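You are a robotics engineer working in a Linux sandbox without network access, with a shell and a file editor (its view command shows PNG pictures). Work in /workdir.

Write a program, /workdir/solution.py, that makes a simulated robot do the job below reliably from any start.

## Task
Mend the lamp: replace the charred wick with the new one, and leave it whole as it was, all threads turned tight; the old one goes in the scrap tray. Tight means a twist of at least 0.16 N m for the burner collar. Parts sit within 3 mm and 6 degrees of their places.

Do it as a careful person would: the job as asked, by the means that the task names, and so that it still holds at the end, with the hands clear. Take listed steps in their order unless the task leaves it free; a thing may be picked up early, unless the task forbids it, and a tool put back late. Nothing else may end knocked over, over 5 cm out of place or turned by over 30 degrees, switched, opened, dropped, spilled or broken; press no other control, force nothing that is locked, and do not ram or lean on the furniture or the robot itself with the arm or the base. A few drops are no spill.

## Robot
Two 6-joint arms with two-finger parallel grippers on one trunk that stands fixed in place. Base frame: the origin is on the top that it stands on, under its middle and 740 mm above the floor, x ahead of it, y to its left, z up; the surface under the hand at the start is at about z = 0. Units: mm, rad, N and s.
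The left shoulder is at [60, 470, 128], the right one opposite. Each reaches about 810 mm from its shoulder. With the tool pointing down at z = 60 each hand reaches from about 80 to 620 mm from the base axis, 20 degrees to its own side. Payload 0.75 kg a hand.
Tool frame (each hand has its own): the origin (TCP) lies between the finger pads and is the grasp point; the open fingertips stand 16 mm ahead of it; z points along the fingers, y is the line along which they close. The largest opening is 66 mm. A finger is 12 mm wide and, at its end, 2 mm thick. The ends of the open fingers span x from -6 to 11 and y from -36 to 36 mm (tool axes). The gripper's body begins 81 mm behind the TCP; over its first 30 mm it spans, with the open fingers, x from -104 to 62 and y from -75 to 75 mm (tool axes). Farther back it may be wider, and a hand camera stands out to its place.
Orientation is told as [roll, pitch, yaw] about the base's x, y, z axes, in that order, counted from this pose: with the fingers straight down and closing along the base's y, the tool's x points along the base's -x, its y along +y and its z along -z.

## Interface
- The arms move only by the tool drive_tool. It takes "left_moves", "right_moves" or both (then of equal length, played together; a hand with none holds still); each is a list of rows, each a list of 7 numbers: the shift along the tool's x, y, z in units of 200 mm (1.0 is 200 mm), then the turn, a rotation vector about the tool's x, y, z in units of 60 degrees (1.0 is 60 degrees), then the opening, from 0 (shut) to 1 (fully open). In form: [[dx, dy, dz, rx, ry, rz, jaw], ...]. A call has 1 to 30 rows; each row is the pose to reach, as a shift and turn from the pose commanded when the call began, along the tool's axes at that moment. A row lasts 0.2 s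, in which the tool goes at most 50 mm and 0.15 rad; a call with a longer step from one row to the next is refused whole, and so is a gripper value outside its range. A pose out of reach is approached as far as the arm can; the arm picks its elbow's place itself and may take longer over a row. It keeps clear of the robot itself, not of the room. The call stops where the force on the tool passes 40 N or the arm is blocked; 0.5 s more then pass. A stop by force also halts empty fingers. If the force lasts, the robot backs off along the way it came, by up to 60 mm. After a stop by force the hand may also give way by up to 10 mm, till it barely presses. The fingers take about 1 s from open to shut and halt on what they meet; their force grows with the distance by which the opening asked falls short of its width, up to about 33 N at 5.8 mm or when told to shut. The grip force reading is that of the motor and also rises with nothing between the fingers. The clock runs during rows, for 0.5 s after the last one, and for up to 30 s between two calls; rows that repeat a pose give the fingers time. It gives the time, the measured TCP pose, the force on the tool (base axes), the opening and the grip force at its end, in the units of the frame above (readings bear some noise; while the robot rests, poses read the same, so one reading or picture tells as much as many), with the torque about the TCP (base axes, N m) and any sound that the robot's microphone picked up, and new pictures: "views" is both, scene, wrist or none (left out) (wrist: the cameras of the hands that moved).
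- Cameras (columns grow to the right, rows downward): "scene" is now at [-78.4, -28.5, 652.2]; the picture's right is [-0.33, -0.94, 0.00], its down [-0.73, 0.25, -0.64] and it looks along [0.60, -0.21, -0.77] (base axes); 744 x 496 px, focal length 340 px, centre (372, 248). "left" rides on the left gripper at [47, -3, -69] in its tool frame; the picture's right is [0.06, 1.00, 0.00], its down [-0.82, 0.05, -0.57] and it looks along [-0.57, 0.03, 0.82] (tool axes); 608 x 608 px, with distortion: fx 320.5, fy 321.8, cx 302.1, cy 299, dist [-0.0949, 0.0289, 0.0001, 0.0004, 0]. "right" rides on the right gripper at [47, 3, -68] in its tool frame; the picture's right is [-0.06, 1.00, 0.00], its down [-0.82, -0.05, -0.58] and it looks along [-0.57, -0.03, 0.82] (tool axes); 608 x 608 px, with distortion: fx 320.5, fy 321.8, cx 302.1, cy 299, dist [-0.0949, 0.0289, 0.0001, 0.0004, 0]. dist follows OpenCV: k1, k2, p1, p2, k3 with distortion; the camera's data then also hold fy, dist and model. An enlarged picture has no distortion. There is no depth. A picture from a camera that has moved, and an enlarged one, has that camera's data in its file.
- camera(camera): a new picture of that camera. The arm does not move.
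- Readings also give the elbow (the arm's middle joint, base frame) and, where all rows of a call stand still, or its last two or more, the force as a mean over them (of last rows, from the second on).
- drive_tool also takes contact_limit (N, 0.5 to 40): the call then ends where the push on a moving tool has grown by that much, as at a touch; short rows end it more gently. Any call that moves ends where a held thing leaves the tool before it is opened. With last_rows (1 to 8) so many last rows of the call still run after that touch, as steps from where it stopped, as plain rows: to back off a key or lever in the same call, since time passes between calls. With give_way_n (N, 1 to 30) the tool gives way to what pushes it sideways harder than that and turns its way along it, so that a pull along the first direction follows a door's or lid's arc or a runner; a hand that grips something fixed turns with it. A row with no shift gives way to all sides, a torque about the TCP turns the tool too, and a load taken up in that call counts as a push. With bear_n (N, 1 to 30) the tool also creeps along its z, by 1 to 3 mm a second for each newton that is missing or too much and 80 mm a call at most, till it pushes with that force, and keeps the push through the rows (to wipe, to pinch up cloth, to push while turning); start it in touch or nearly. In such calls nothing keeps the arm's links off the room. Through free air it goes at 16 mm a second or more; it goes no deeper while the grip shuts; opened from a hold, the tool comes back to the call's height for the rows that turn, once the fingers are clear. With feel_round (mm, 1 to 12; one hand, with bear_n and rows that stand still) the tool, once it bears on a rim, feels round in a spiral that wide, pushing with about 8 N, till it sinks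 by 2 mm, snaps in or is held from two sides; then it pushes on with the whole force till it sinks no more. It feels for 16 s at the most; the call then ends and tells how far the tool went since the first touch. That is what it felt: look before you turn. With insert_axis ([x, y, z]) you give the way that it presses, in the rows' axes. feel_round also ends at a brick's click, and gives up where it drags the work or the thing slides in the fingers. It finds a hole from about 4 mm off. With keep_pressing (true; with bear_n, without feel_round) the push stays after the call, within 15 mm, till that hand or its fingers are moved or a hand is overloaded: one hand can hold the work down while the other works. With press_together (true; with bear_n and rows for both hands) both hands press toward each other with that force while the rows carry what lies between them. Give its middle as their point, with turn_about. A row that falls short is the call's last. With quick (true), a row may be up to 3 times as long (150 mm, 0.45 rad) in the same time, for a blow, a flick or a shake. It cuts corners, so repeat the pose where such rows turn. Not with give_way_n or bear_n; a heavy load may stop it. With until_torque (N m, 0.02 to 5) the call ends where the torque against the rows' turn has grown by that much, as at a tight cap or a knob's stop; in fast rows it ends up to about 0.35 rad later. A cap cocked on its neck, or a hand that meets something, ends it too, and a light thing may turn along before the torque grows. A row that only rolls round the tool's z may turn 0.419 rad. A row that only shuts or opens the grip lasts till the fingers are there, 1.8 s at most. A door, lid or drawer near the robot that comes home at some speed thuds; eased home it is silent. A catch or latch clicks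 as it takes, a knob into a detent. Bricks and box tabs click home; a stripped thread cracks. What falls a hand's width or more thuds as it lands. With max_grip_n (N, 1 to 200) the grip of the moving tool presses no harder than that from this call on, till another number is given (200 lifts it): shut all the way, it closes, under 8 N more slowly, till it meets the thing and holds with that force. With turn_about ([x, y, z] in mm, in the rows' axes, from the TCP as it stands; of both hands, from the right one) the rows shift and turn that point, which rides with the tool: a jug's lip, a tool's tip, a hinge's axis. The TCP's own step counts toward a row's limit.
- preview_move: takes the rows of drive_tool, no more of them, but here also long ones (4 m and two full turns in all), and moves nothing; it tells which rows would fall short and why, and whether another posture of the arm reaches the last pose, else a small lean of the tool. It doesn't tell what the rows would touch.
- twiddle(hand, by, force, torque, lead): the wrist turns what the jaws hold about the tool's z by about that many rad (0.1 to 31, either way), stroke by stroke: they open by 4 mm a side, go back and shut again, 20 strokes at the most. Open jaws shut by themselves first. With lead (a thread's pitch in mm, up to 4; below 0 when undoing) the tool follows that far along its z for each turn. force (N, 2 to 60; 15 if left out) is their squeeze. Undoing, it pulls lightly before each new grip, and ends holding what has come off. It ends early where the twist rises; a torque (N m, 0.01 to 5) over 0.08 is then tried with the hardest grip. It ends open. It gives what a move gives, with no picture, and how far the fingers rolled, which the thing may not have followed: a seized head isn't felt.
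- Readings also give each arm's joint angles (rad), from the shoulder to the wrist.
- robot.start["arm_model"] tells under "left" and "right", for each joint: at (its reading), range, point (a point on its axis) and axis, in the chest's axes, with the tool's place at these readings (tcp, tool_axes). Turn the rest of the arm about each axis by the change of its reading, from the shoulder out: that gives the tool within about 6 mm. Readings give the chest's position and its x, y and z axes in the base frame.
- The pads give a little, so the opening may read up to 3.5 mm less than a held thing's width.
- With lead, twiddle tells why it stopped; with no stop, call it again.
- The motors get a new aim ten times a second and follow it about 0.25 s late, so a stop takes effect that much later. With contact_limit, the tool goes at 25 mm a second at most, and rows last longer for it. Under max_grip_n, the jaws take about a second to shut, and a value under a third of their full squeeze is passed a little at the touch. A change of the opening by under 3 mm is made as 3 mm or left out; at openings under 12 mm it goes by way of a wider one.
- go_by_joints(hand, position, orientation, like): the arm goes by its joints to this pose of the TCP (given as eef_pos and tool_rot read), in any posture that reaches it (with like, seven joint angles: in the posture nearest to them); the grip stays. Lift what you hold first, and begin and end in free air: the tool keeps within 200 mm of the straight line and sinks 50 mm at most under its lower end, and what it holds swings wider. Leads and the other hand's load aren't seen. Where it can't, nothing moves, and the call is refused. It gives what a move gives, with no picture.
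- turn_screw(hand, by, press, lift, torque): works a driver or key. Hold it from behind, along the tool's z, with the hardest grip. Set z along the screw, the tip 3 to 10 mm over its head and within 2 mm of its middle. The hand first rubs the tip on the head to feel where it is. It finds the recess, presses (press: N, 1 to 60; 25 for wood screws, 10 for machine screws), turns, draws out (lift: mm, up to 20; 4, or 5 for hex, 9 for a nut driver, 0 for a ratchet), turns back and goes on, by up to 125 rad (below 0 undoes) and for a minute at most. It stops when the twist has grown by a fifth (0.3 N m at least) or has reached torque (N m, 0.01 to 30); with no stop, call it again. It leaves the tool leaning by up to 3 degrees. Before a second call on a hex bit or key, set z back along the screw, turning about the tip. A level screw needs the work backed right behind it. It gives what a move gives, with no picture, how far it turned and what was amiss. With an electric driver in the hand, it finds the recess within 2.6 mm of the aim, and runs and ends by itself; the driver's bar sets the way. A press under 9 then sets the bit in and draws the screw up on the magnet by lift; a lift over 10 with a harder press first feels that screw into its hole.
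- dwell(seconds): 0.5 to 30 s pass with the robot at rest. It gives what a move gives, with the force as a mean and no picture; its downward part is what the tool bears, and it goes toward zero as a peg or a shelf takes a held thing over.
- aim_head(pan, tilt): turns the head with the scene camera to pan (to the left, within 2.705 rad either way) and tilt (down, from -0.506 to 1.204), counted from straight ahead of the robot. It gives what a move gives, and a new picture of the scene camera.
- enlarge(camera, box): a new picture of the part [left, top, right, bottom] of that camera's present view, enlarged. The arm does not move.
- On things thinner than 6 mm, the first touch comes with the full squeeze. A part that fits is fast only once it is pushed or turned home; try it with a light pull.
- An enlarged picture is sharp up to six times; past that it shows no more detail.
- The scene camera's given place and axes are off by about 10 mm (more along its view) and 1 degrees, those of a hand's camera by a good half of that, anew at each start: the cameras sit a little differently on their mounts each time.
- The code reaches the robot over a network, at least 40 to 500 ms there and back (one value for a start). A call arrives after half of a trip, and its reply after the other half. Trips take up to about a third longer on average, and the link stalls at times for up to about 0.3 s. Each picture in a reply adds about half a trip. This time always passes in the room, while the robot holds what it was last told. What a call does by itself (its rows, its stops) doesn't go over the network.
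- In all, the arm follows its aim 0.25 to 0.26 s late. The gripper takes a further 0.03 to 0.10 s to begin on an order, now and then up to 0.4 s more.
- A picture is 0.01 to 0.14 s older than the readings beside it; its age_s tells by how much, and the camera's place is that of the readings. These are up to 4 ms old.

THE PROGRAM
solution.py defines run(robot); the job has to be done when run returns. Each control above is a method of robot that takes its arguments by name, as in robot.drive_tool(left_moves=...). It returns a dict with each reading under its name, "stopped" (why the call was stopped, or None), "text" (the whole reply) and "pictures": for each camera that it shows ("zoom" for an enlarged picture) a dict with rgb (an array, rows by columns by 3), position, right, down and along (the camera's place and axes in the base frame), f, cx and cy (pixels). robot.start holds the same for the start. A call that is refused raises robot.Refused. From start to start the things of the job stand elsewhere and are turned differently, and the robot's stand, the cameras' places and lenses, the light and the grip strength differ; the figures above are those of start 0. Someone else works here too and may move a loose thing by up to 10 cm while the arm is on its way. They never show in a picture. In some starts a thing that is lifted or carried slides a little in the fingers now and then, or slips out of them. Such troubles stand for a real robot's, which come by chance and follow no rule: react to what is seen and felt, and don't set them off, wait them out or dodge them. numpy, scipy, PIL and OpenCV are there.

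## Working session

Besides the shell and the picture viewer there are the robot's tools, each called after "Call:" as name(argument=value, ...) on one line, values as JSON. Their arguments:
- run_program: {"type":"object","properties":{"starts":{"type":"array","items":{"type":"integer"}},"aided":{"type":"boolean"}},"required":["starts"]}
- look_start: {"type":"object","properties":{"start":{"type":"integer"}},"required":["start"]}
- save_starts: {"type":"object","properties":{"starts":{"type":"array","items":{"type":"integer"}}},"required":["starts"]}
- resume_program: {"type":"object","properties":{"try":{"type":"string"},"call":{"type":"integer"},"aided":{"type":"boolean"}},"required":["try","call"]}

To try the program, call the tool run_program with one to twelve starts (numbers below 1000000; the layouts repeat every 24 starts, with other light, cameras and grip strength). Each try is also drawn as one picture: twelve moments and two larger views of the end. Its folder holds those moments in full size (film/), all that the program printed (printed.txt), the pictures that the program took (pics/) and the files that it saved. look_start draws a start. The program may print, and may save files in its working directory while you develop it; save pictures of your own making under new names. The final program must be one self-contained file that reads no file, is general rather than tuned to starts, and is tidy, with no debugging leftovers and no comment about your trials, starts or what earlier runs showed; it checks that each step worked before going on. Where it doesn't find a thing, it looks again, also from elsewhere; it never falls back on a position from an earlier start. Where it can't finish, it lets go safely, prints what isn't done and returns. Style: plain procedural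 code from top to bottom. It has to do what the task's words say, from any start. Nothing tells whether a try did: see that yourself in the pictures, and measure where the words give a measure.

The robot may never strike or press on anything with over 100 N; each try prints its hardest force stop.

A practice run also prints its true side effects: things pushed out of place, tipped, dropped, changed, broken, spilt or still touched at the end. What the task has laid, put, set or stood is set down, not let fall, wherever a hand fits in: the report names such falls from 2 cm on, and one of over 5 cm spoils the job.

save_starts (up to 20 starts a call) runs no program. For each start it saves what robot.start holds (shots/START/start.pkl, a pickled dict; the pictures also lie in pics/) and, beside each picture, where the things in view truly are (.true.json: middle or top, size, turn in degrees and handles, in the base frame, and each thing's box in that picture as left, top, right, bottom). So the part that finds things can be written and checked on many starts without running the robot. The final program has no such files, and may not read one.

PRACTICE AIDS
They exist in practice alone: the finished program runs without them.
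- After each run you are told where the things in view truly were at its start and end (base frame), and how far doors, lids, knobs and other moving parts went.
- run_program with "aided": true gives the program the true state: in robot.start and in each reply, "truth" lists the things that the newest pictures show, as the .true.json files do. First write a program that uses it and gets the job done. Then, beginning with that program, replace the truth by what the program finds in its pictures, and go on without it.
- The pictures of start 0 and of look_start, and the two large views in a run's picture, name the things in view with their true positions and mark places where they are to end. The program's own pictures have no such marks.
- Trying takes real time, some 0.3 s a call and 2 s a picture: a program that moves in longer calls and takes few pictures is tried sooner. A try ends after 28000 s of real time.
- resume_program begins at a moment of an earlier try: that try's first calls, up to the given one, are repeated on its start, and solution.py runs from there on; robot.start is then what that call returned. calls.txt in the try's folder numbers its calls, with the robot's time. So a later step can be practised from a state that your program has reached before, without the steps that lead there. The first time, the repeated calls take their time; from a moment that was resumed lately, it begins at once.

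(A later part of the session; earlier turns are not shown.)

Call:
run_program(starts=[150,151,152,153,154,155,156,157,158,159,160,161], aided=false)

```text
start 150: the program ran to its end; ended at 1082 s after 686 calls; force stops 0; side effects: none; picture: runs/041_start150/film.png
truly, at the start (base frame, mm): oil lamp base middle [318.0, 91.0, 71.0], turned -105.0 degrees; new wick middle [237.0, -103.0, 28.0], turned 163.0 degrees; flame spreader middle [318.0, 91.0, 142.0], turned -105.0 degrees; chimney gallery middle [318.0, 91.0, 111.0], turned -105.0 degrees; glass chimney middle [318.0, 91.0, 178.0], turned -105.0 degrees; burner collar middle [318.0, 91.0, 108.0], turned -105.0 degrees; charred wick middle [318.0, 91.0, 113.0], turned -105.0 degrees; scrap tray top [359.0, -104.0, 4.0], turned -125.0 degrees; scrap tray middle [359.0, -104.0, 15.0], turned -125.0 degrees; spreader block middle [400.0, 270.0, 12.0], turned -90.0 degrees; lamp leaflet middle [655.0, 222.0, 133.0], turned -87.0 degrees
truly, at the end (base frame, mm): oil lamp base middle [318.0, 91.0, 71.0], turned -105.0 degrees; new wick middle [318.0, 91.0, 113.0], turned 151.0 degrees; flame spreader middle [318.0, 91.0, 142.0], turned -104.0 degrees; chimney gallery middle [319.0, 91.0, 111.0], turned -76.0 degrees; glass chimney middle [319.0, 91.0, 178.0], turned -103.0 degrees; burner collar middle [318.0, 91.0, 108.0], turned 145.0 degrees; charred wick middle [377.0, -107.0, 32.0], turned -80.0 degrees; scrap tray top [360.0, -106.0, 4.0], turned -125.0 degrees; spreader block middle [400.0, 270.0, 12.0], turned -90.0 degrees
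The collar is turned down with 0.71 N m.
The lamp has its new wick and is whole again; the charred wick is in the scrap tray.

start 151: the program ran to its end; ended at 1061 s after 700 calls; force stops 0; side effects: none; picture: runs/041_start151/film.png
truly, at the start (base frame, mm): oil lamp base middle [357.0, -43.0, 71.0], turned -111.0 degrees; new wick middle [83.0, -75.0, 28.0], turned 112.0 degrees; flame spreader middle [357.0, -43.0, 142.0], turned -111.0 degrees; chimney gallery middle [357.0, -43.0, 111.0], turned -111.0 degrees; glass chimney middle [357.0, -43.0, 178.0], turned -111.0 degrees; burner collar middle [357.0, -43.0, 108.0], turned -111.0 degrees; charred wick middle [357.0, -43.0, 113.0], turned -111.0 degrees; scrap tray top [356.0, -233.0, 4.0], turned -61.0 degrees; scrap tray middle [356.0, -233.0, 15.0], turned -61.0 degrees; spreader block middle [350.0, 170.0, 12.0], turned -90.0 degrees; lamp leaflet middle [594.0, 112.0, 133.0], turned -96.0 degrees
truly, at the end (base frame, mm): oil lamp base middle [357.0, -44.0, 71.0], turned -111.0 degrees; new wick middle [357.0, -44.0, 113.0], turned 52.0 degrees; flame spreader middle [357.0, -44.0, 142.0], turned -111.0 degrees; chimney gallery middle [358.0, -44.0, 111.0], turned -113.0 degrees; glass chimney middle [358.0, -43.0, 178.0], turned -110.0 degrees; burner collar middle [357.0, -44.0, 108.0], turned -6.0 degrees; charred wick middle [356.0, -231.0, 32.0], turned -126.0 degrees; scrap tray top [356.0, -233.0, 4.0], turned -61.0 degrees; scrap tray middle [356.0, -233.0, 15.0], turned -61.0 degrees; spreader block middle [352.0, 170.0, 12.0], turned -90.0 degrees
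The collar is turned down with 0.65 N m.
Mishap with the chimney: the chimney comes to rest +5 mm from its height.
The lamp has its new wick and is whole again; the charred wick is in the scrap tray.

start 152: the program ran to its end; ended at 1163 s after 672 calls; force stops 0; side effects: none; picture: runs/041_start152/film.png
truly, at the start (base frame, mm): oil lamp base middle [281.0, 49.0, 71.0], turned -79.0 degrees; new wick middle [410.0, 48.0, 28.0], turned -156.0 degrees; flame spreader middle [281.0, 49.0, 142.0], turned -79.0 degrees; chimney gallery middle [281.0, 49.0, 111.0], turned -79.0 degrees; glass chimney middle [281.0, 49.0, 178.0], turned -79.0 degrees; burner collar middle [281.0, 49.0, 108.0], turned -79.0 degrees; charred wick middle [281.0, 49.0, 113.0], turned -79.0 degrees; scrap tray top [250.0, -229.0, 4.0], turned -93.0 degrees; scrap tray middle [250.0, -229.0, 15.0], turned -93.0 degrees; spreader block middle [400.0, 270.0, 12.0], turned -90.0 degrees; lamp leaflet middle [613.0, 206.0, 133.0], turned -105.0 degrees
truly, at the end (base frame, mm): oil lamp base middle [281.0, 50.0, 71.0], turned -79.0 degrees; new wick middle [281.0, 49.0, 113.0], turned -107.0 degrees; flame spreader middle [281.0, 49.0, 142.0], turned -79.0 degrees; chimney gallery middle [281.0, 49.0, 111.0], turned -78.0 degrees; glass chimney middle [281.0, 49.0, 178.0], turned -78.0 degrees; burner collar middle [281.0, 50.0, 108.0], turned -40.0 degrees; charred wick middle [246.0, -225.0, 32.0], turned -92.0 degrees; scrap tray top [250.0, -228.0, 4.0], turned -93.0 degrees; spreader block middle [400.0, 270.0, 12.0], turned -90.0 degrees; scrap tray middle [250.0, -228.0, 15.0], turned -93.0 degrees
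Mishap with the collar: the collar is not where it was.
The collar is turned down with 0.57 N m.
The lamp has its new wick and is whole again; the charred wick is in the scrap tray.

start 153: the program ran to its end; ended at 1293 s after 720 calls; force stops 0; side effects: none; picture: runs/041_start153/film.png
truly, at the start (base frame, mm): oil lamp base middle [364.0, 78.0, 71.0], turned -107.0 degrees; new wick middle [284.0, -104.0, 28.0], turned -133.0 degrees; flame spreader middle [364.0, 78.0, 142.0], turned -107.0 degrees; chimney gallery middle [364.0, 78.0, 111.0], turned -107.0 degrees; glass chimney middle [364.0, 78.0, 178.0], turned -107.0 degrees; burner collar middle [364.0, 78.0, 108.0], turned -107.0 degrees; charred wick middle [364.0, 78.0, 113.0], turned -107.0 degrees; scrap tray top [415.0, -138.0, 4.0], turned -100.0 degrees; spreader block middle [400.0, 270.0, 12.0], turned -90.0 degrees; scrap tray middle [415.0, -138.0, 15.0], turned -100.0 degrees; lamp leaflet middle [609.0, 237.0, 133.0], turned -93.0 degrees
truly, at the end (base frame, mm): oil lamp base middle [363.0, 79.0, 71.0], turned -107.0 degrees; new wick middle [363.0, 79.0, 113.0], turned -117.0 degrees; flame spreader middle [364.0, 78.0, 142.0], turned -107.0 degrees; chimney gallery middle [363.0, 79.0, 111.0], turned -105.0 degrees; glass chimney middle [363.0, 79.0, 178.0], turned -106.0 degrees; burner collar middle [363.0, 79.0, 108.0], turned -143.0 degrees; charred wick middle [440.0, -145.0, 32.0], turned -99.0 degrees; scrap tray top [415.0, -138.0, 4.0], turned -100.0 degrees; spreader block middle [398.0, 270.0, 12.0], turned -90.0 degrees
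The collar is turned down with 0.61 N m.
The lamp has its new wick and is whole again; the charred wick is in the scrap tray.

start 154: the program ran to its end; ended at 1142 s after 687 calls; force stops 0; side effects: none; picture: runs/041_start154/film.png
truly, at the start (base frame, mm): oil lamp base middle [373.0, 137.0, 71.0], turned -91.0 degrees; new wick middle [387.0, 21.0, 28.0], turned 48.0 degrees; flame spreader middle [373.0, 137.0, 142.0], turned -91.0 degrees; chimney gallery middle [373.0, 137.0, 111.0], turned -91.0 degrees; glass chimney middle [373.0, 137.0, 178.0], turned -91.0 degrees; burner collar middle [373.0, 137.0, 108.0], turned -91.0 degrees; charred wick middle [373.0, 137.0, 113.0], turned -91.0 degrees; scrap tray top [405.0, -115.0, 4.0], turned -76.0 degrees; spreader block middle [400.0, 270.0, 12.0], turned -90.0 degrees; lamp leaflet middle [620.0, 132.0, 133.0], turned -89.0 degrees; scrap tray middle [405.0, -115.0, 15.0], turned -76.0 degrees
truly, at the end (base frame, mm): oil lamp base middle [372.0, 137.0, 71.0], turned -91.0 degrees; new wick middle [373.0, 137.0, 113.0], turned 57.0 degrees; flame spreader middle [372.0, 137.0, 142.0], turned -90.0 degrees; chimney gallery middle [373.0, 137.0, 111.0], turned -90.0 degrees; glass chimney middle [373.0, 137.0, 178.0], turned -91.0 degrees; burner collar middle [372.0, 137.0, 108.0], turned -28.0 degrees; charred wick middle [415.0, -119.0, 32.0], turned -148.0 degrees; scrap tray top [405.0, -115.0, 4.0], turned -76.0 degrees; spreader block middle [401.0, 270.0, 12.0], turned -90.0 degrees
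The collar is turned down with 0.58 N m.
The lamp has its new wick and is whole again; the charred wick is in the scrap tray.

start 155: the program ran to its end; ended at 971 s after 641 calls; force stops 0; side effects: none; picture: runs/041_start155/film.png
truly, at the start (base frame, mm): oil lamp base middle [255.0, 101.0, 71.0], turned -69.0 degrees; new wick middle [216.0, -132.0, 28.0], turned 77.0 degrees; flame spreader middle [255.0, 101.0, 142.0], turned -69.0 degrees; chimney gallery middle [255.0, 101.0, 111.0], turned -69.0 degrees; glass chimney middle [255.0, 101.0, 178.0], turned -69.0 degrees; burner collar middle [255.0, 101.0, 108.0], turned -69.0 degrees; charred wick middle [255.0, 101.0, 113.0], turned -69.0 degrees; scrap tray top [396.0, -194.0, 4.0], turned -98.0 degrees; spreader block middle [300.0, 270.0, 12.0], turned -90.0 degrees; lamp leaflet middle [539.0, 197.0, 133.0], turned -94.0 degrees; scrap tray middle [396.0, -194.0, 15.0], turned -98.0 degrees
truly, at the end (base frame, mm): oil lamp base middle [255.0, 101.0, 71.0], turned -69.0 degrees; new wick middle [255.0, 101.0, 113.0], turned 88.0 degrees; flame spreader middle [255.0, 101.0, 142.0], turned -70.0 degrees; chimney gallery middle [255.0, 101.0, 111.0], turned -68.0 degrees; glass chimney middle [255.0, 102.0, 178.0], turned -70.0 degrees; burner collar middle [255.0, 101.0, 108.0], turned -67.0 degrees; charred wick middle [392.0, -197.0, 32.0], turned -71.0 degrees; scrap tray top [396.0, -194.0, 4.0], turned -98.0 degrees; spreader block middle [299.0, 270.0, 12.0], turned -90.0 degrees; lamp leaflet middle [539.0, 197.0, 133.0], turned -94.0 degrees; scrap tray middle [396.0, -194.0, 15.0], turned -98.0 degrees
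The collar is turned down with 0.55 N m.
The lamp has its new wick and is whole again; the charred wick is in the scrap tray.

start 156: the program ran to its end; ended at 970 s after 662 calls; force stops 0; side effects: none; picture: runs/041_start156/film.png
truly, at the start (base frame, mm): oil lamp base middle [207.0, 104.0, 71.0], turned -132.0 degrees; new wick middle [471.0, -29.0, 28.0], turned -75.0 degrees; flame spreader middle [207.0, 104.0, 142.0], turned -132.0 degrees; chimney gallery middle [207.0, 104.0, 111.0], turned -132.0 degrees; glass chimney middle [207.0, 104.0, 178.0], turned -132.0 degrees; burner collar middle [207.0, 104.0, 108.0], turned -132.0 degrees; charred wick middle [207.0, 104.0, 113.0], turned -132.0 degrees; scrap tray top [332.0, -174.0, 4.0], turned -73.0 degrees; spreader block middle [400.0, 270.0, 12.0], turned -90.0 degrees; scrap tray middle [332.0, -174.0, 15.0], turned -73.0 degrees; lamp leaflet middle [627.0, 238.0, 133.0], turned -79.0 degrees
truly, at the end (base frame, mm): oil lamp base middle [207.0, 105.0, 71.0], turned -132.0 degrees; new wick middle [207.0, 105.0, 113.0], turned -95.0 degrees; flame spreader middle [207.0, 105.0, 142.0], turned -132.0 degrees; chimney gallery middle [207.0, 104.0, 111.0], turned -135.0 degrees; glass chimney middle [208.0, 104.0, 178.0], turned -131.0 degrees; burner collar middle [207.0, 105.0, 108.0], turned -70.0 degrees; charred wick middle [326.0, -179.0, 32.0], turned -133.0 degrees; scrap tray top [333.0, -173.0, 4.0], turned -73.0 degrees; spreader block middle [401.0, 269.0, 12.0], turned -90.0 degrees; scrap tray middle [333.0, -173.0, 15.0], turned -73.0 degrees
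The collar is turned down with 0.56 N m.
The lamp has its new wick and is whole again; the charred wick is in the scrap tray.

start 157: the program ran to its end; ended at 1411 s after 715 calls; force stops 0; side effects: none; picture: runs/041_start157/film.png
truly, at the start (base frame, mm): oil lamp base middle [331.0, 61.0, 71.0], turned -60.0 degrees; new wick middle [332.0, -71.0, 28.0], turned -104.0 degrees; flame spreader middle [331.0, 61.0, 142.0], turned -60.0 degrees; chimney gallery middle [331.0, 61.0, 111.0], turned -60.0 degrees; glass chimney middle [331.0, 61.0, 178.0], turned -60.0 degrees; burner collar middle [331.0, 61.0, 108.0], turned -60.0 degrees; charred wick middle [331.0, 61.0, 113.0], turned -60.0 degrees; scrap tray top [267.0, -285.0, 4.0], turned -54.0 degrees; spreader block middle [400.0, 220.0, 12.0], turned -90.0 degrees; scrap tray middle [267.0, -285.0, 15.0], turned -54.0 degrees; lamp leaflet middle [604.0, -20.0, 133.0], turned -84.0 degrees
truly, at the end (base frame, mm): oil lamp base middle [331.0, 61.0, 71.0], turned -60.0 degrees; new wick middle [331.0, 61.0, 113.0], turned -86.0 degrees; flame spreader middle [332.0, 61.0, 142.0], turned -60.0 degrees; chimney gallery middle [332.0, 61.0, 111.0], turned -59.0 degrees; glass chimney middle [332.0, 61.0, 178.0], turned -60.0 degrees; burner collar middle [331.0, 61.0, 108.0], turned -168.0 degrees; charred wick middle [283.0, -286.0, 32.0], turned -51.0 degrees; scrap tray top [267.0, -284.0, 4.0], turned -54.0 degrees; scrap tray middle [267.0, -284.0, 15.0], turned -54.0 degrees; spreader block middle [400.0, 220.0, 12.0], turned -90.0 degrees
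Mishap with the new wick: the new wick is not where it was.
The collar is turned down with 0.62 N m.
The lamp has its new wick and is whole again; the charred wick is in the scrap tray.

start 158: the program ran to its end; ended at 1151 s after 657 calls; force stops 0; side effects: none; picture: runs/041_start158/film.png
truly, at the start (base frame, mm): oil lamp base middle [250.0, 40.0, 71.0], turned -105.0 degrees; new wick middle [410.0, -79.0, 28.0], turned -84.0 degrees; flame spreader middle [250.0, 40.0, 142.0], turned -105.0 degrees; chimney gallery middle [250.0, 40.0, 111.0], turned -105.0 degrees; glass chimney middle [250.0, 40.0, 178.0], turned -105.0 degrees; burner collar middle [250.0, 40.0, 108.0], turned -105.0 degrees; charred wick middle [250.0, 40.0, 113.0], turned -105.0 degrees; scrap tray top [243.0, -214.0, 4.0], turned -81.0 degrees; scrap tray middle [243.0, -214.0, 15.0], turned -81.0 degrees; spreader block middle [350.0, 220.0, 12.0], turned -90.0 degrees; lamp leaflet middle [567.0, -10.0, 133.0], turned -84.0 degrees
truly, at the end (base frame, mm): oil lamp base middle [250.0, 40.0, 71.0], turned -105.0 degrees; new wick middle [250.0, 39.0, 113.0], turned -62.0 degrees; flame spreader middle [250.0, 39.0, 142.0], turned -105.0 degrees; chimney gallery middle [250.0, 39.0, 111.0], turned -104.0 degrees; glass chimney middle [250.0, 38.0, 178.0], turned -106.0 degrees; burner collar middle [250.0, 40.0, 108.0], turned -104.0 degrees; charred wick middle [248.0, -216.0, 32.0], turned -122.0 degrees; scrap tray top [243.0, -213.0, 4.0], turned -81.0 degrees; scrap tray middle [243.0, -213.0, 15.0], turned -81.0 degrees; spreader block middle [351.0, 220.0, 12.0], turned -90.0 degrees
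The collar is turned down with 0.54 N m.
The lamp has its new wick and is whole again; the charred wick is in the scrap tray.

start 159: the program ran to its end; ended at 1095 s after 675 calls; force stops 0; side effects: none; picture: runs/041_start159/film.png
truly, at the start (base frame, mm): oil lamp base middle [362.0, 55.0, 71.0], turned -77.0 degrees; new wick middle [142.0, 28.0, 28.0], turned 98.0 degrees; flame spreader middle [362.0, 55.0, 142.0], turned -77.0 degrees; chimney gallery middle [362.0, 55.0, 111.0], turned -77.0 degrees; glass chimney middle [362.0, 55.0, 178.0], turned -77.0 degrees; burner collar middle [362.0, 55.0, 108.0], turned -77.0 degrees; charred wick middle [362.0, 55.0, 113.0], turned -77.0 degrees; scrap tray top [287.0, -163.0, 4.0], turned -8.0 degrees; scrap tray middle [287.0, -163.0, 15.0], turned -8.0 degrees; spreader block middle [400.0, 270.0, 12.0], turned -90.0 degrees; lamp leaflet middle [626.0, 133.0, 133.0], turned -82.0 degrees
truly, at the end (base frame, mm): oil lamp base middle [362.0, 56.0, 71.0], turned -77.0 degrees; new wick middle [362.0, 55.0, 113.0], turned 125.0 degrees; flame spreader middle [362.0, 55.0, 142.0], turned -77.0 degrees; chimney gallery middle [362.0, 55.0, 111.0], turned -76.0 degrees; glass chimney middle [362.0, 55.0, 178.0], turned -77.0 degrees; burner collar middle [362.0, 56.0, 108.0], turned -139.0 degrees; charred wick middle [282.0, -167.0, 32.0], turned -93.0 degrees; scrap tray top [288.0, -164.0, 4.0], turned -8.0 degrees; spreader block middle [400.0, 270.0, 12.0], turned -90.0 degrees; scrap tray middle [288.0, -164.0, 15.0], turned -8.0 degrees
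The collar is turned down with 0.60 N m.
The lamp has its new wick and is whole again; the charred wick is in the scrap tray.

start 160: the program ran to its end; ended at 1157 s after 639 calls; force stops 0; side effects: none; picture: runs/041_start160/film.png
truly, at the start (base frame, mm): oil lamp base middle [259.0, 101.0, 71.0], turned -70.0 degrees; new wick middle [471.0, 106.0, 28.0], turned 40.0 degrees; flame spreader middle [259.0, 101.0, 142.0], turned -70.0 degrees; chimney gallery middle [259.0, 101.0, 111.0], turned -70.0 degrees; glass chimney middle [259.0, 101.0, 178.0], turned -70.0 degrees; burner collar middle [259.0, 101.0, 108.0], turned -70.0 degrees; charred wick middle [259.0, 101.0, 113.0], turned -70.0 degrees; scrap tray top [329.0, -198.0, 4.0], turned -81.0 degrees; spreader block middle [400.0, 270.0, 12.0], turned -90.0 degrees; scrap tray middle [329.0, -198.0, 15.0], turned -81.0 degrees; lamp leaflet middle [653.0, 62.0, 133.0], turned -86.0 degrees
truly, at the end (base frame, mm): oil lamp base middle [259.0, 101.0, 71.0], turned -70.0 degrees; new wick middle [259.0, 101.0, 113.0], turned 12.0 degrees; flame spreader middle [259.0, 100.0, 142.0], turned -70.0 degrees; chimney gallery middle [259.0, 101.0, 111.0], turned -75.0 degrees; glass chimney middle [259.0, 101.0, 178.0], turned -70.0 degrees; burner collar middle [259.0, 101.0, 108.0], turned 51.0 degrees; charred wick middle [335.0, -207.0, 32.0], turned -69.0 degrees; scrap tray top [329.0, -198.0, 4.0], turned -81.0 degrees; spreader block middle [402.0, 270.0, 12.0], turned -90.0 degrees; scrap tray middle [329.0, -198.0, 15.0], turned -81.0 degrees
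The collar is turned down with 0.53 N m.
The lamp has its new wick and is whole again; the charred wick is in the scrap tray.

start 161: the program ran to its end; ended at 1051 s after 719 calls; force stops 0; side effects: none; picture: runs/041_start161/film.png
truly, at the start (base frame, mm): oil lamp base middle [390.0, 144.0, 71.0], turned -93.0 degrees; new wick middle [201.0, 30.0, 28.0], turned -43.0 degrees; flame spreader middle [390.0, 144.0, 142.0], turned -93.0 degrees; chimney gallery middle [390.0, 144.0, 111.0], turned -93.0 degrees; glass chimney middle [390.0, 144.0, 178.0], turned -93.0 degrees; burner collar middle [390.0, 144.0, 108.0], turned -93.0 degrees; charred wick middle [390.0, 144.0, 113.0], turned -93.0 degrees; scrap tray top [284.0, -232.0, 4.0], turned -105.0 degrees; spreader block middle [400.0, 270.0, 12.0], turned -90.0 degrees; lamp leaflet middle [611.0, 188.0, 133.0], turned -92.0 degrees; scrap tray middle [284.0, -232.0, 15.0], turned -105.0 degrees
truly, at the end (base frame, mm): oil lamp base middle [391.0, 143.0, 71.0], turned -92.0 degrees; new wick middle [391.0, 143.0, 113.0], turned -13.0 degrees; flame spreader middle [391.0, 143.0, 142.0], turned -92.0 degrees; chimney gallery middle [390.0, 143.0, 111.0], turned -87.0 degrees; glass chimney middle [390.0, 143.0, 178.0], turned -92.0 degrees; burner collar middle [391.0, 143.0, 108.0], turned -30.0 degrees; charred wick middle [281.0, -235.0, 32.0], turned -157.0 degrees; scrap tray top [284.0, -231.0, 4.0], turned -105.0 degrees; spreader block middle [402.0, 271.0, 12.0], turned -90.0 degrees; scrap tray middle [284.0, -231.0, 15.0], turned -105.0 degrees
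The collar is turned down with 0.53 N m.
The lamp has its new wick and is whole again; the charred wick is in the scrap tray.
```

```bash
cd /workdir; cmp solution.py old/solution_run041.py && cmp solution.py runs/041_start150/solution.py && echo same; ls runs | tail -2
```

```text
same
041_start160
041_start161
```

Call:
run_program(starts=[162,163,164,165,166,167,168,169,170,171,172,173], aided=false)

```text
start 162: the program ran to its end; ended at 1107 s after 711 calls; force stops 0; side effects: none; picture: runs/042_start162/film.png
truly, at the start (base frame, mm): oil lamp base middle [413.0, 99.0, 71.0], turned -102.0 degrees; new wick middle [250.0, -14.0, 28.0], turned 173.0 degrees; flame spreader middle [413.0, 99.0, 142.0], turned -102.0 degrees; chimney gallery middle [413.0, 99.0, 111.0], turned -102.0 degrees; glass chimney middle [413.0, 99.0, 178.0], turned -102.0 degrees; burner collar middle [413.0, 99.0, 108.0], turned -102.0 degrees; charred wick middle [413.0, 99.0, 113.0], turned -102.0 degrees; scrap tray top [323.0, -217.0, 4.0], turned -90.0 degrees; spreader block middle [400.0, 270.0, 12.0], turned -90.0 degrees; scrap tray middle [323.0, -217.0, 15.0], turned -90.0 degrees; lamp leaflet middle [676.0, 102.0, 133.0], turned -90.0 degrees
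truly, at the end (base frame, mm): oil lamp base middle [413.0, 99.0, 71.0], turned -102.0 degrees; new wick middle [413.0, 99.0, 113.0], turned -164.0 degrees; flame spreader middle [413.0, 99.0, 142.0], turned -103.0 degrees; chimney gallery middle [413.0, 99.0, 111.0], turned -101.0 degrees; glass chimney middle [413.0, 98.0, 178.0], turned -98.0 degrees; burner collar middle [413.0, 99.0, 108.0], turned -12.0 degrees; charred wick middle [311.0, -216.0, 32.0], turned -170.0 degrees; scrap tray top [323.0, -217.0, 4.0], turned -90.0 degrees; spreader block middle [400.0, 270.0, 12.0], turned -90.0 degrees; scrap tray middle [323.0, -217.0, 15.0], turned -90.0 degrees
The collar is turned down with 0.51 N m.
The lamp has its new wick and is whole again; the charred wick is in the scrap tray.

start 163: the program ran to its end; ended at 1024 s after 656 calls; force stops 0; side effects: none; picture: runs/042_start163/film.png
truly, at the start (base frame, mm): oil lamp base middle [338.0, 31.0, 71.0], turned -72.0 degrees; new wick middle [149.0, -28.0, 28.0], turned -41.0 degrees; flame spreader middle [338.0, 31.0, 142.0], turned -72.0 degrees; chimney gallery middle [338.0, 31.0, 111.0], turned -72.0 degrees; glass chimney middle [338.0, 31.0, 178.0], turned -72.0 degrees; burner collar middle [338.0, 31.0, 108.0], turned -72.0 degrees; charred wick middle [338.0, 31.0, 113.0], turned -72.0 degrees; scrap tray top [454.0, -188.0, 4.0], turned -175.0 degrees; spreader block middle [400.0, 170.0, 12.0], turned -90.0 degrees; scrap tray middle [454.0, -188.0, 15.0], turned -175.0 degrees; lamp leaflet middle [666.0, 115.0, 133.0], turned -89.0 degrees
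truly, at the end (base frame, mm): oil lamp base middle [337.0, 32.0, 71.0], turned -72.0 degrees; new wick middle [338.0, 32.0, 113.0], turned -22.0 degrees; flame spreader middle [338.0, 32.0, 142.0], turned -71.0 degrees; chimney gallery middle [338.0, 32.0, 111.0], turned -71.0 degrees; glass chimney middle [337.0, 33.0, 178.0], turned -72.0 degrees; burner collar middle [337.0, 32.0, 108.0], turned -33.0 degrees; charred wick middle [473.0, -196.0, 32.0], turned -99.0 degrees; scrap tray top [454.0, -188.0, 4.0], turned -175.0 degrees; spreader block middle [400.0, 170.0, 12.0], turned -90.0 degrees
The collar is turned down with 0.52 N m.
The lamp has its new wick and is whole again; the charred wick is in the scrap tray.

start 164: the program ran to its end; ended at 336 s after 160 calls; force stops 0; side effects: none; picture: runs/042_start164/film.png
truly, at the start (base frame, mm): oil lamp base middle [396.0, 78.0, 71.0], turned -89.0 degrees; new wick middle [446.0, -122.0, 28.0], turned -54.0 degrees; flame spreader middle [396.0, 78.0, 142.0], turned -89.0 degrees; chimney gallery middle [396.0, 78.0, 111.0], turned -89.0 degrees; glass chimney middle [396.0, 78.0, 178.0], turned -89.0 degrees; burner collar middle [396.0, 78.0, 108.0], turned -89.0 degrees; charred wick middle [396.0, 78.0, 113.0], turned -89.0 degrees; scrap tray top [193.0, -102.0, 4.0], turned 41.0 degrees; spreader block middle [350.0, 220.0, 12.0], turned -90.0 degrees; scrap tray middle [193.0, -102.0, 15.0], turned 41.0 degrees; lamp leaflet middle [600.0, 41.0, 133.0], turned -91.0 degrees
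truly, at the end (base frame, mm): 
Mishap with the gallery: the left arm was stopped: stopped in row 6 (left hand): the held thing left the tool; the commanded pose is now the measured one.
Mishap with the gallery: no hand can carry the gallery to the table.
Mishap with the gallery: no hand can carry the gallery to the table.
Mishap with the gallery: no hand can carry the gallery to the table.
Mishap with the gallery: no hand can carry the gallery to the table.
Mishap with the gallery: no hand can carry the gallery to the table.
Mishap with the gallery: no hand can carry the gallery to the table.
Mishap with the gallery: no hand can carry the gallery to the table.
Mishap with the gallery: no hand can carry the gallery to the table.
Mishap with the gallery: no hand can carry the gallery to the table.
Mishap with the gallery: no hand can carry the gallery to the table.
Mishap with the gallery: no hand can carry the gallery to the table.
Stopped: no hand can carry the gallery to the table. Not done: take the gallery off; stand the flame spreader in its block; unscrew the collar; put the charred wick in the scrap tray; put the new wick on; screw the collar on tight; put the flame spreader back; put the gallery back; put the chimney back.

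start 165: the program ran to its end; ended at 1126 s after 763 calls; force stops 0; side effects: none; picture: runs/042_start165/film.png
truly, at the start (base frame, mm): oil lamp base middle [421.0, 137.0, 71.0], turned -109.0 degrees; new wick middle [257.0, 102.0, 28.0], turned 145.0 degrees; flame spreader middle [421.0, 137.0, 142.0], turned -109.0 degrees; chimney gallery middle [421.0, 137.0, 111.0], turned -109.0 degrees; glass chimney middle [421.0, 137.0, 178.0], turned -109.0 degrees; burner collar middle [421.0, 137.0, 108.0], turned -109.0 degrees; charred wick middle [421.0, 137.0, 113.0], turned -109.0 degrees; scrap tray top [166.0, -41.0, 4.0], turned -49.0 degrees; spreader block middle [400.0, 270.0, 12.0], turned -90.0 degrees; scrap tray middle [166.0, -41.0, 15.0], turned -49.0 degrees; lamp leaflet middle [643.0, 115.0, 133.0], turned -90.0 degrees
truly, at the end (base frame, mm): oil lamp base middle [420.0, 139.0, 71.0], turned -109.0 degrees; new wick middle [420.0, 139.0, 113.0], turned 161.0 degrees; flame spreader middle [419.0, 139.0, 142.0], turned -109.0 degrees; chimney gallery middle [420.0, 138.0, 111.0], turned -78.0 degrees; glass chimney middle [420.0, 137.0, 178.0], turned -110.0 degrees; burner collar middle [420.0, 139.0, 108.0], turned -10.0 degrees; charred wick middle [183.0, -45.0, 32.0], turned -144.0 degrees; scrap tray top [166.0, -41.0, 4.0], turned -49.0 degrees; spreader block middle [401.0, 269.0, 12.0], turned -90.0 degrees
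The collar is turned down with 0.51 N m.
Mishap with the gallery: the gallery found nothing to stand on.
The lamp has its new wick and is whole again; the charred wick is in the scrap tray.

start 166: the program ran to its end; ended at 1164 s after 698 calls; force stops 0; side effects: none; picture: runs/042_start166/film.png
truly, at the start (base frame, mm): oil lamp base middle [303.0, 37.0, 71.0], turned -92.0 degrees; new wick middle [100.0, -10.0, 28.0], turned 48.0 degrees; flame spreader middle [303.0, 37.0, 142.0], turned -92.0 degrees; chimney gallery middle [303.0, 37.0, 111.0], turned -92.0 degrees; glass chimney middle [303.0, 37.0, 178.0], turned -92.0 degrees; burner collar middle [303.0, 37.0, 108.0], turned -92.0 degrees; charred wick middle [303.0, 37.0, 113.0], turned -92.0 degrees; scrap tray top [483.0, -124.0, 4.0], turned -75.0 degrees; spreader block middle [400.0, 270.0, 12.0], turned -90.0 degrees; scrap tray middle [483.0, -124.0, 15.0], turned -75.0 degrees; lamp leaflet middle [595.0, 222.0, 133.0], turned -83.0 degrees
truly, at the end (base frame, mm): oil lamp base middle [303.0, 37.0, 71.0], turned -91.0 degrees; new wick middle [303.0, 38.0, 113.0], turned 155.0 degrees; flame spreader middle [304.0, 37.0, 142.0], turned -91.0 degrees; chimney gallery middle [303.0, 37.0, 111.0], turned -88.0 degrees; glass chimney middle [303.0, 38.0, 178.0], turned -92.0 degrees; burner collar middle [303.0, 37.0, 108.0], turned 166.0 degrees; charred wick middle [506.0, -138.0, 32.0], turned -122.0 degrees; scrap tray top [483.0, -124.0, 4.0], turned -75.0 degrees; spreader block middle [401.0, 270.0, 12.0], turned -90.0 degrees; lamp leaflet middle [595.0, 222.0, 133.0], turned -83.0 degrees
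The collar is turned down with 0.59 N m.
The lamp has its new wick and is whole again; the charred wick is in the scrap tray.

start 167: the program ran to its end; ended at 1158 s after 710 calls; force stops 0; side effects: none; picture: runs/042_start167/film.png
truly, at the start (base frame, mm): oil lamp base middle [432.0, 144.0, 71.0], turned -98.0 degrees; new wick middle [290.0, 130.0, 28.0], turned 126.0 degrees; flame spreader middle [432.0, 144.0, 142.0], turned -98.0 degrees; chimney gallery middle [432.0, 144.0, 111.0], turned -98.0 degrees; glass chimney middle [432.0, 144.0, 178.0], turned -98.0 degrees; burner collar middle [432.0, 144.0, 108.0], turned -98.0 degrees; charred wick middle [432.0, 144.0, 113.0], turned -98.0 degrees; scrap tray top [433.0, -150.0, 4.0], turned -90.0 degrees; spreader block middle [400.0, 270.0, 12.0], turned -90.0 degrees; lamp leaflet middle [649.0, 158.0, 133.0], turned -83.0 degrees
truly, at the end (base frame, mm): oil lamp base middle [432.0, 144.0, 71.0], turned -98.0 degrees; new wick middle [432.0, 143.0, 113.0], turned 81.0 degrees; flame spreader middle [432.0, 144.0, 142.0], turned -98.0 degrees; chimney gallery middle [432.0, 143.0, 111.0], turned -94.0 degrees; glass chimney middle [432.0, 144.0, 178.0], turned -98.0 degrees; burner collar middle [432.0, 144.0, 108.0], turned -10.0 degrees; charred wick middle [441.0, -161.0, 32.0], turned -141.0 degrees; scrap tray top [433.0, -150.0, 4.0], turned -90.0 degrees; spreader block middle [400.0, 269.0, 12.0], turned -90.0 degrees
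The collar is turned down with 0.51 N m.
The lamp has its new wick and is whole again; the charred wick is in the scrap tray.

start 168: the program ran to its end; ended at 1137 s after 721 calls; force stops 0; side effects: none; picture: runs/042_start168/film.png
truly, at the start (base frame, mm): oil lamp base middle [338.0, 31.0, 71.0], turned -83.0 degrees; new wick middle [382.0, -114.0, 28.0], turned 149.0 degrees; flame spreader middle [338.0, 31.0, 142.0], turned -83.0 degrees; chimney gallery middle [338.0, 31.0, 111.0], turned -83.0 degrees; glass chimney middle [338.0, 31.0, 178.0], turned -83.0 degrees; burner collar middle [338.0, 31.0, 108.0], turned -83.0 degrees; charred wick middle [338.0, 31.0, 113.0], turned -83.0 degrees; scrap tray top [282.0, -198.0, 4.0], turned -94.0 degrees; scrap tray middle [282.0, -198.0, 15.0], turned -94.0 degrees; spreader block middle [400.0, 220.0, 12.0], turned -90.0 degrees; lamp leaflet middle [596.0, -1.0, 133.0], turned -99.0 degrees
truly, at the end (base frame, mm): oil lamp base middle [338.0, 32.0, 71.0], turned -84.0 degrees; new wick middle [338.0, 32.0, 113.0], turned 167.0 degrees; flame spreader middle [338.0, 32.0, 142.0], turned -85.0 degrees; chimney gallery middle [338.0, 32.0, 111.0], turned -81.0 degrees; glass chimney middle [339.0, 32.0, 178.0], turned -72.0 degrees; burner collar middle [338.0, 32.0, 108.0], turned 44.0 degrees; charred wick middle [278.0, -196.0, 32.0], turned -91.0 degrees; scrap tray top [282.0, -198.0, 4.0], turned -94.0 degrees; spreader block middle [400.0, 220.0, 12.0], turned -90.0 degrees; scrap tray middle [282.0, -198.0, 15.0], turned -94.0 degrees
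Mishap with the collar: the left arm was stopped: stopped in row 9 (left hand): the held thing left the tool; the commanded pose is now the measured one.
The collar is turned down with 0.53 N m.
The lamp has its new wick and is whole again; the charred wick is in the scrap tray.

start 169: the program ran to its end; ended at 957 s after 625 calls; force stops 0; side effects: none; picture: runs/042_start169/film.png
truly, at the start (base frame, mm): oil lamp base middle [238.0, 98.0, 71.0], turned -91.0 degrees; new wick middle [168.0, -67.0, 28.0], turned -29.0 degrees; flame spreader middle [238.0, 98.0, 142.0], turned -91.0 degrees; chimney gallery middle [238.0, 98.0, 111.0], turned -91.0 degrees; glass chimney middle [238.0, 98.0, 178.0], turned -91.0 degrees; burner collar middle [238.0, 98.0, 108.0], turned -91.0 degrees; charred wick middle [238.0, 98.0, 113.0], turned -91.0 degrees; scrap tray top [349.0, -234.0, 4.0], turned -94.0 degrees; spreader block middle [350.0, 220.0, 12.0], turned -90.0 degrees; scrap tray middle [349.0, -234.0, 15.0], turned -94.0 degrees; lamp leaflet middle [578.0, 92.0, 133.0], turned -81.0 degrees
truly, at the end (base frame, mm): oil lamp base middle [238.0, 98.0, 71.0], turned -91.0 degrees; new wick middle [239.0, 98.0, 113.0], turned -15.0 degrees; flame spreader middle [238.0, 98.0, 142.0], turned -91.0 degrees; chimney gallery middle [239.0, 98.0, 111.0], turned -91.0 degrees; glass chimney middle [239.0, 97.0, 178.0], turned -91.0 degrees; burner collar middle [238.0, 98.0, 108.0], turned 25.0 degrees; charred wick middle [356.0, -232.0, 32.0], turned -96.0 degrees; scrap tray top [349.0, -234.0, 4.0], turned -94.0 degrees; scrap tray middle [349.0, -234.0, 15.0], turned -94.0 degrees; spreader block middle [351.0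, 219.0, 12.0], turned -90.0 degrees
The collar is turned down with 0.56 N m.
The lamp has its new wick and is whole again; the charred wick is in the scrap tray.

start 170: the program ran to its end; ended at 938 s after 630 calls; force stops 0; side effects: none; picture: runs/042_start170/film.png
truly, at the start (base frame, mm): oil lamp base middle [231.0, 56.0, 71.0], turned -87.0 degrees; new wick middle [254.0, -74.0, 28.0], turned 91.0 degrees; flame spreader middle [231.0, 56.0, 142.0], turned -87.0 degrees; chimney gallery middle [231.0, 56.0, 111.0], turned -87.0 degrees; glass chimney middle [231.0, 56.0, 178.0], turned -87.0 degrees; burner collar middle [231.0, 56.0, 108.0], turned -87.0 degrees; charred wick middle [231.0, 56.0, 113.0], turned -87.0 degrees; scrap tray top [230.0, -264.0, 4.0], turned -115.0 degrees; spreader block middle [350.0, 220.0, 12.0], turned -90.0 degrees; scrap tray middle [230.0, -264.0, 15.0], turned -115.0 degrees; lamp leaflet middle [617.0, -32.0, 133.0], turned -87.0 degrees
truly, at the end (base frame, mm): oil lamp base middle [231.0, 56.0, 71.0], turned -87.0 degrees; new wick middle [231.0, 57.0, 113.0], turned 74.0 degrees; flame spreader middle [232.0, 56.0, 142.0], turned -86.0 degrees; chimney gallery middle [231.0, 56.0, 111.0], turned -86.0 degrees; glass chimney middle [232.0, 56.0, 178.0], turned -87.0 degrees; burner collar middle [231.0, 56.0, 108.0], turned 33.0 degrees; charred wick middle [227.0, -275.0, 32.0], turned -108.0 degrees; scrap tray top [230.0, -264.0, 4.0], turned -115.0 degrees; scrap tray middle [230.0, -264.0, 15.0], turned -115.0 degrees; spreader block middle [350.0, 219.0, 12.0], turned -90.0 degrees
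The collar is turned down with 0.53 N m.
The lamp has its new wick and is whole again; the charred wick is in the scrap tray.

start 171: the program ran to its end; ended at 1091 s after 674 calls; force stops 0; side effects: none; picture: runs/042_start171/film.png
truly, at the start (base frame, mm): oil lamp base middle [249.0, 171.0, 71.0], turned -119.0 degrees; new wick middle [436.0, 161.0, 28.0], turned -55.0 degrees; flame spreader middle [249.0, 171.0, 142.0], turned -119.0 degrees; chimney gallery middle [249.0, 171.0, 111.0], turned -119.0 degrees; glass chimney middle [249.0, 171.0, 178.0], turned -119.0 degrees; burner collar middle [249.0, 171.0, 108.0], turned -119.0 degrees; charred wick middle [249.0, 171.0, 113.0], turned -119.0 degrees; scrap tray top [321.0, -200.0, 4.0], turned -105.0 degrees; spreader block middle [400.0, 270.0, 12.0], turned -90.0 degrees; scrap tray middle [321.0, -200.0, 15.0], turned -105.0 degrees; lamp leaflet middle [631.0, 149.0, 133.0], turned -92.0 degrees
truly, at the end (base frame, mm): oil lamp base middle [249.0, 171.0, 71.0], turned -119.0 degrees; new wick middle [249.0, 171.0, 113.0], turned -73.0 degrees; flame spreader middle [249.0, 171.0, 142.0], turned -119.0 degrees; chimney gallery middle [248.0, 171.0, 111.0], turned -117.0 degrees; glass chimney middle [249.0, 170.0, 178.0], turned -119.0 degrees; burner collar middle [249.0, 171.0, 108.0], turned -20.0 degrees; charred wick middle [319.0, -203.0, 32.0], turned -135.0 degrees; scrap tray top [322.0, -200.0, 4.0], turned -105.0 degrees; spreader block middle [401.0, 270.0, 12.0], turned -90.0 degrees; scrap tray middle [322.0, -200.0, 15.0], turned -105.0 degrees
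The collar is turned down with 0.59 N m.
The lamp has its new wick and is whole again; the charred wick is in the scrap tray.

start 172: the program ran to its end; ended at 1325 s after 700 calls; force stops 0; side effects: none; picture: runs/042_start172/film.png
truly, at the start (base frame, mm): oil lamp base middle [319.0, 123.0, 71.0], turned -92.0 degrees; new wick middle [457.0, -30.0, 28.0], turned 14.0 degrees; flame spreader middle [319.0, 123.0, 142.0], turned -92.0 degrees; chimney gallery middle [319.0, 123.0, 111.0], turned -92.0 degrees; glass chimney middle [319.0, 123.0, 178.0], turned -92.0 degrees; burner collar middle [319.0, 123.0, 108.0], turned -92.0 degrees; charred wick middle [319.0, 123.0, 113.0], turned -92.0 degrees; scrap tray top [327.0, -202.0, 4.0], turned -108.0 degrees; spreader block middle [400.0, 270.0, 12.0], turned -90.0 degrees; scrap tray middle [327.0, -202.0, 15.0], turned -108.0 degrees; lamp leaflet middle [616.0, 230.0, 133.0], turned -88.0 degrees
truly, at the end (base frame, mm): oil lamp base middle [319.0, 123.0, 71.0], turned -92.0 degrees; new wick middle [319.0, 123.0, 113.0], turned -20.0 degrees; flame spreader middle [319.0, 123.0, 142.0], turned -92.0 degrees; chimney gallery middle [320.0, 123.0, 111.0], turned -112.0 degrees; glass chimney middle [319.0, 123.0, 178.0], turned -97.0 degrees; burner collar middle [319.0, 123.0, 108.0], turned -93.0 degrees; charred wick middle [341.0, -214.0, 32.0], turned -154.0 degrees; scrap tray top [327.0, -202.0, 4.0], turned -108.0 degrees; spreader block middle [399.0, 270.0, 12.0], turned -90.0 degrees; scrap tray middle [327.0, -202.0, 15.0], turned -108.0 degrees
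The collar is turned down with 0.51 N m.
The lamp has its new wick and is whole again; the charred wick is in the scrap tray.

start 173: the program ran to its end; ended at 952 s after 669 calls; force stops 0; side effects: none; picture: runs/042_start173/film.png
truly, at the start (base frame, mm): oil lamp base middle [333.0, 107.0, 71.0], turned -45.0 degrees; new wick middle [102.0, -67.0, 28.0], turned -57.0 degrees; flame spreader middle [333.0, 107.0, 142.0], turned -45.0 degrees; chimney gallery middle [333.0, 107.0, 111.0], turned -45.0 degrees; glass chimney middle [333.0, 107.0, 178.0], turned -45.0 degrees; burner collar middle [333.0, 107.0, 108.0], turned -45.0 degrees; charred wick middle [333.0, 107.0, 113.0], turned -45.0 degrees; scrap tray top [340.0, -149.0, 4.0], turned -116.0 degrees; spreader block middle [350.0, 270.0, 12.0], turned -90.0 degrees; scrap tray middle [340.0, -149.0, 15.0], turned -116.0 degrees; lamp leaflet middle [590.0, 96.0, 133.0], turned -97.0 degrees
truly, at the end (base frame, mm): oil lamp base middle [333.0, 107.0, 71.0], turned -45.0 degrees; new wick middle [332.0, 107.0, 113.0], turned 58.0 degrees; flame spreader middle [333.0, 106.0, 142.0], turned -45.0 degrees; chimney gallery middle [333.0, 106.0, 111.0], turned -46.0 degrees; glass chimney middle [333.0, 107.0, 178.0], turned -45.0 degrees; burner collar middle [333.0, 107.0, 108.0], turned -103.0 degrees; charred wick middle [324.0, -144.0, 32.0], turned -60.0 degrees; scrap tray top [340.0, -150.0, 4.0], turned -116.0 degrees; spreader block middle [350.0, 270.0, 12.0], turned -90.0 degrees
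The collar is turned down with 0.54 N m.
The lamp has its new wick and is whole again; the charred wick is in the scrap tray.
```

```bash
cd /workdir; ls runs/042_start164/pics/*.png | xargs -n1 basename | sort -n | tail -42 | tr '\n' ' '; sed -n '100,160p' runs/042_start164/calls.txt | tr '\n' ';'
```

```text
123_zoom.png 124_zoom.png 128_scene.png 129_zoom.png 130_zoom.png 131_zoom.png 132_zoom.png 136_scene.png 137_zoom.png 138_zoom.png 139_zoom.png 140_zoom.png 144_scene.png 145_zoom.png 146_zoom.png 147_zoom.png 148_zoom.png 152_scene.png 153_zoom.png 154_zoom.png 155_zoom.png 156_zoom.png 160_scene.png 161_zoom.png 162_zoom.png 163_zoom.png 164_zoom.png 168_scene.png 169_zoom.png 170_zoom.png 171_zoom.png 172_zoom.png 176_scene.png 177_zoom.png 178_zoom.png 179_zoom.png 180_zoom.png 183_scene.png 184_zoom.png 185_zoom.png 186_zoom.png 187_zoom.png 100 197.8 s enlarge;101 200.9 s enlarge;102 203.6 s enlarge;103 207.9 s drive_tool;104 208.7 s drive_tool;105 209.7 s aim_head;106 210.5 s enlarge;107 213.1 s enlarge;108 215.6 s enlarge;109 218.0 s enlarge;110 222.0 s drive_tool;111 222.7 s drive_tool;112 223.8 s aim_head;113 224.7 s enlarge;114 227.3 s enlarge;115 230.3 s enlarge;116 233.2 s enlarge;117 237.8 s drive_tool;118 238.6 s drive_tool;119 239.6 s aim_head;120 240.6 s enlarge;121 243.9 s enlarge;122 246.9 s enlarge;123 249.9 s enlarge;124 254.1 s drive_tool;125 254.8 s drive_tool;126 255.9 s aim_head;127 256.5 s enlarge;128 259.4 s enlarge;129 262.2 s enlarge;130 265.1 s enlarge;131 270.0 s drive_tool;132 270.7 s drive_tool;133 271.8 s aim_head;134 272.7 s enlarge;135 276.0 s enlarge;136 279.6 s enlarge;137 282.4 s enlarge;138 287.0 s drive_tool;139 287.8 s drive_tool;140 288.8 s aim_head;141 289.7 s enlarge;142 292.8 s enlarge;143 296.0 s enlarge;144 299.1 s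 enlarge;145 303.8 s drive_tool;146 304.5 s drive_tool;147 305.5 s aim_head;148 306.4 s enlarge;149 309.3 s enlarge;150 312.2 s enlarge;151 315.1 s enlarge;152 319.3 s drive_tool;153 320.1 s drive_tool;154 321.1 s aim_head;155 321.9 s enlarge;156 324.8 s enlarge;157 328.1 s enlarge;158 330.9 s enlarge;159 335.3 s drive_tool;160 336.1 s drive_tool;
```

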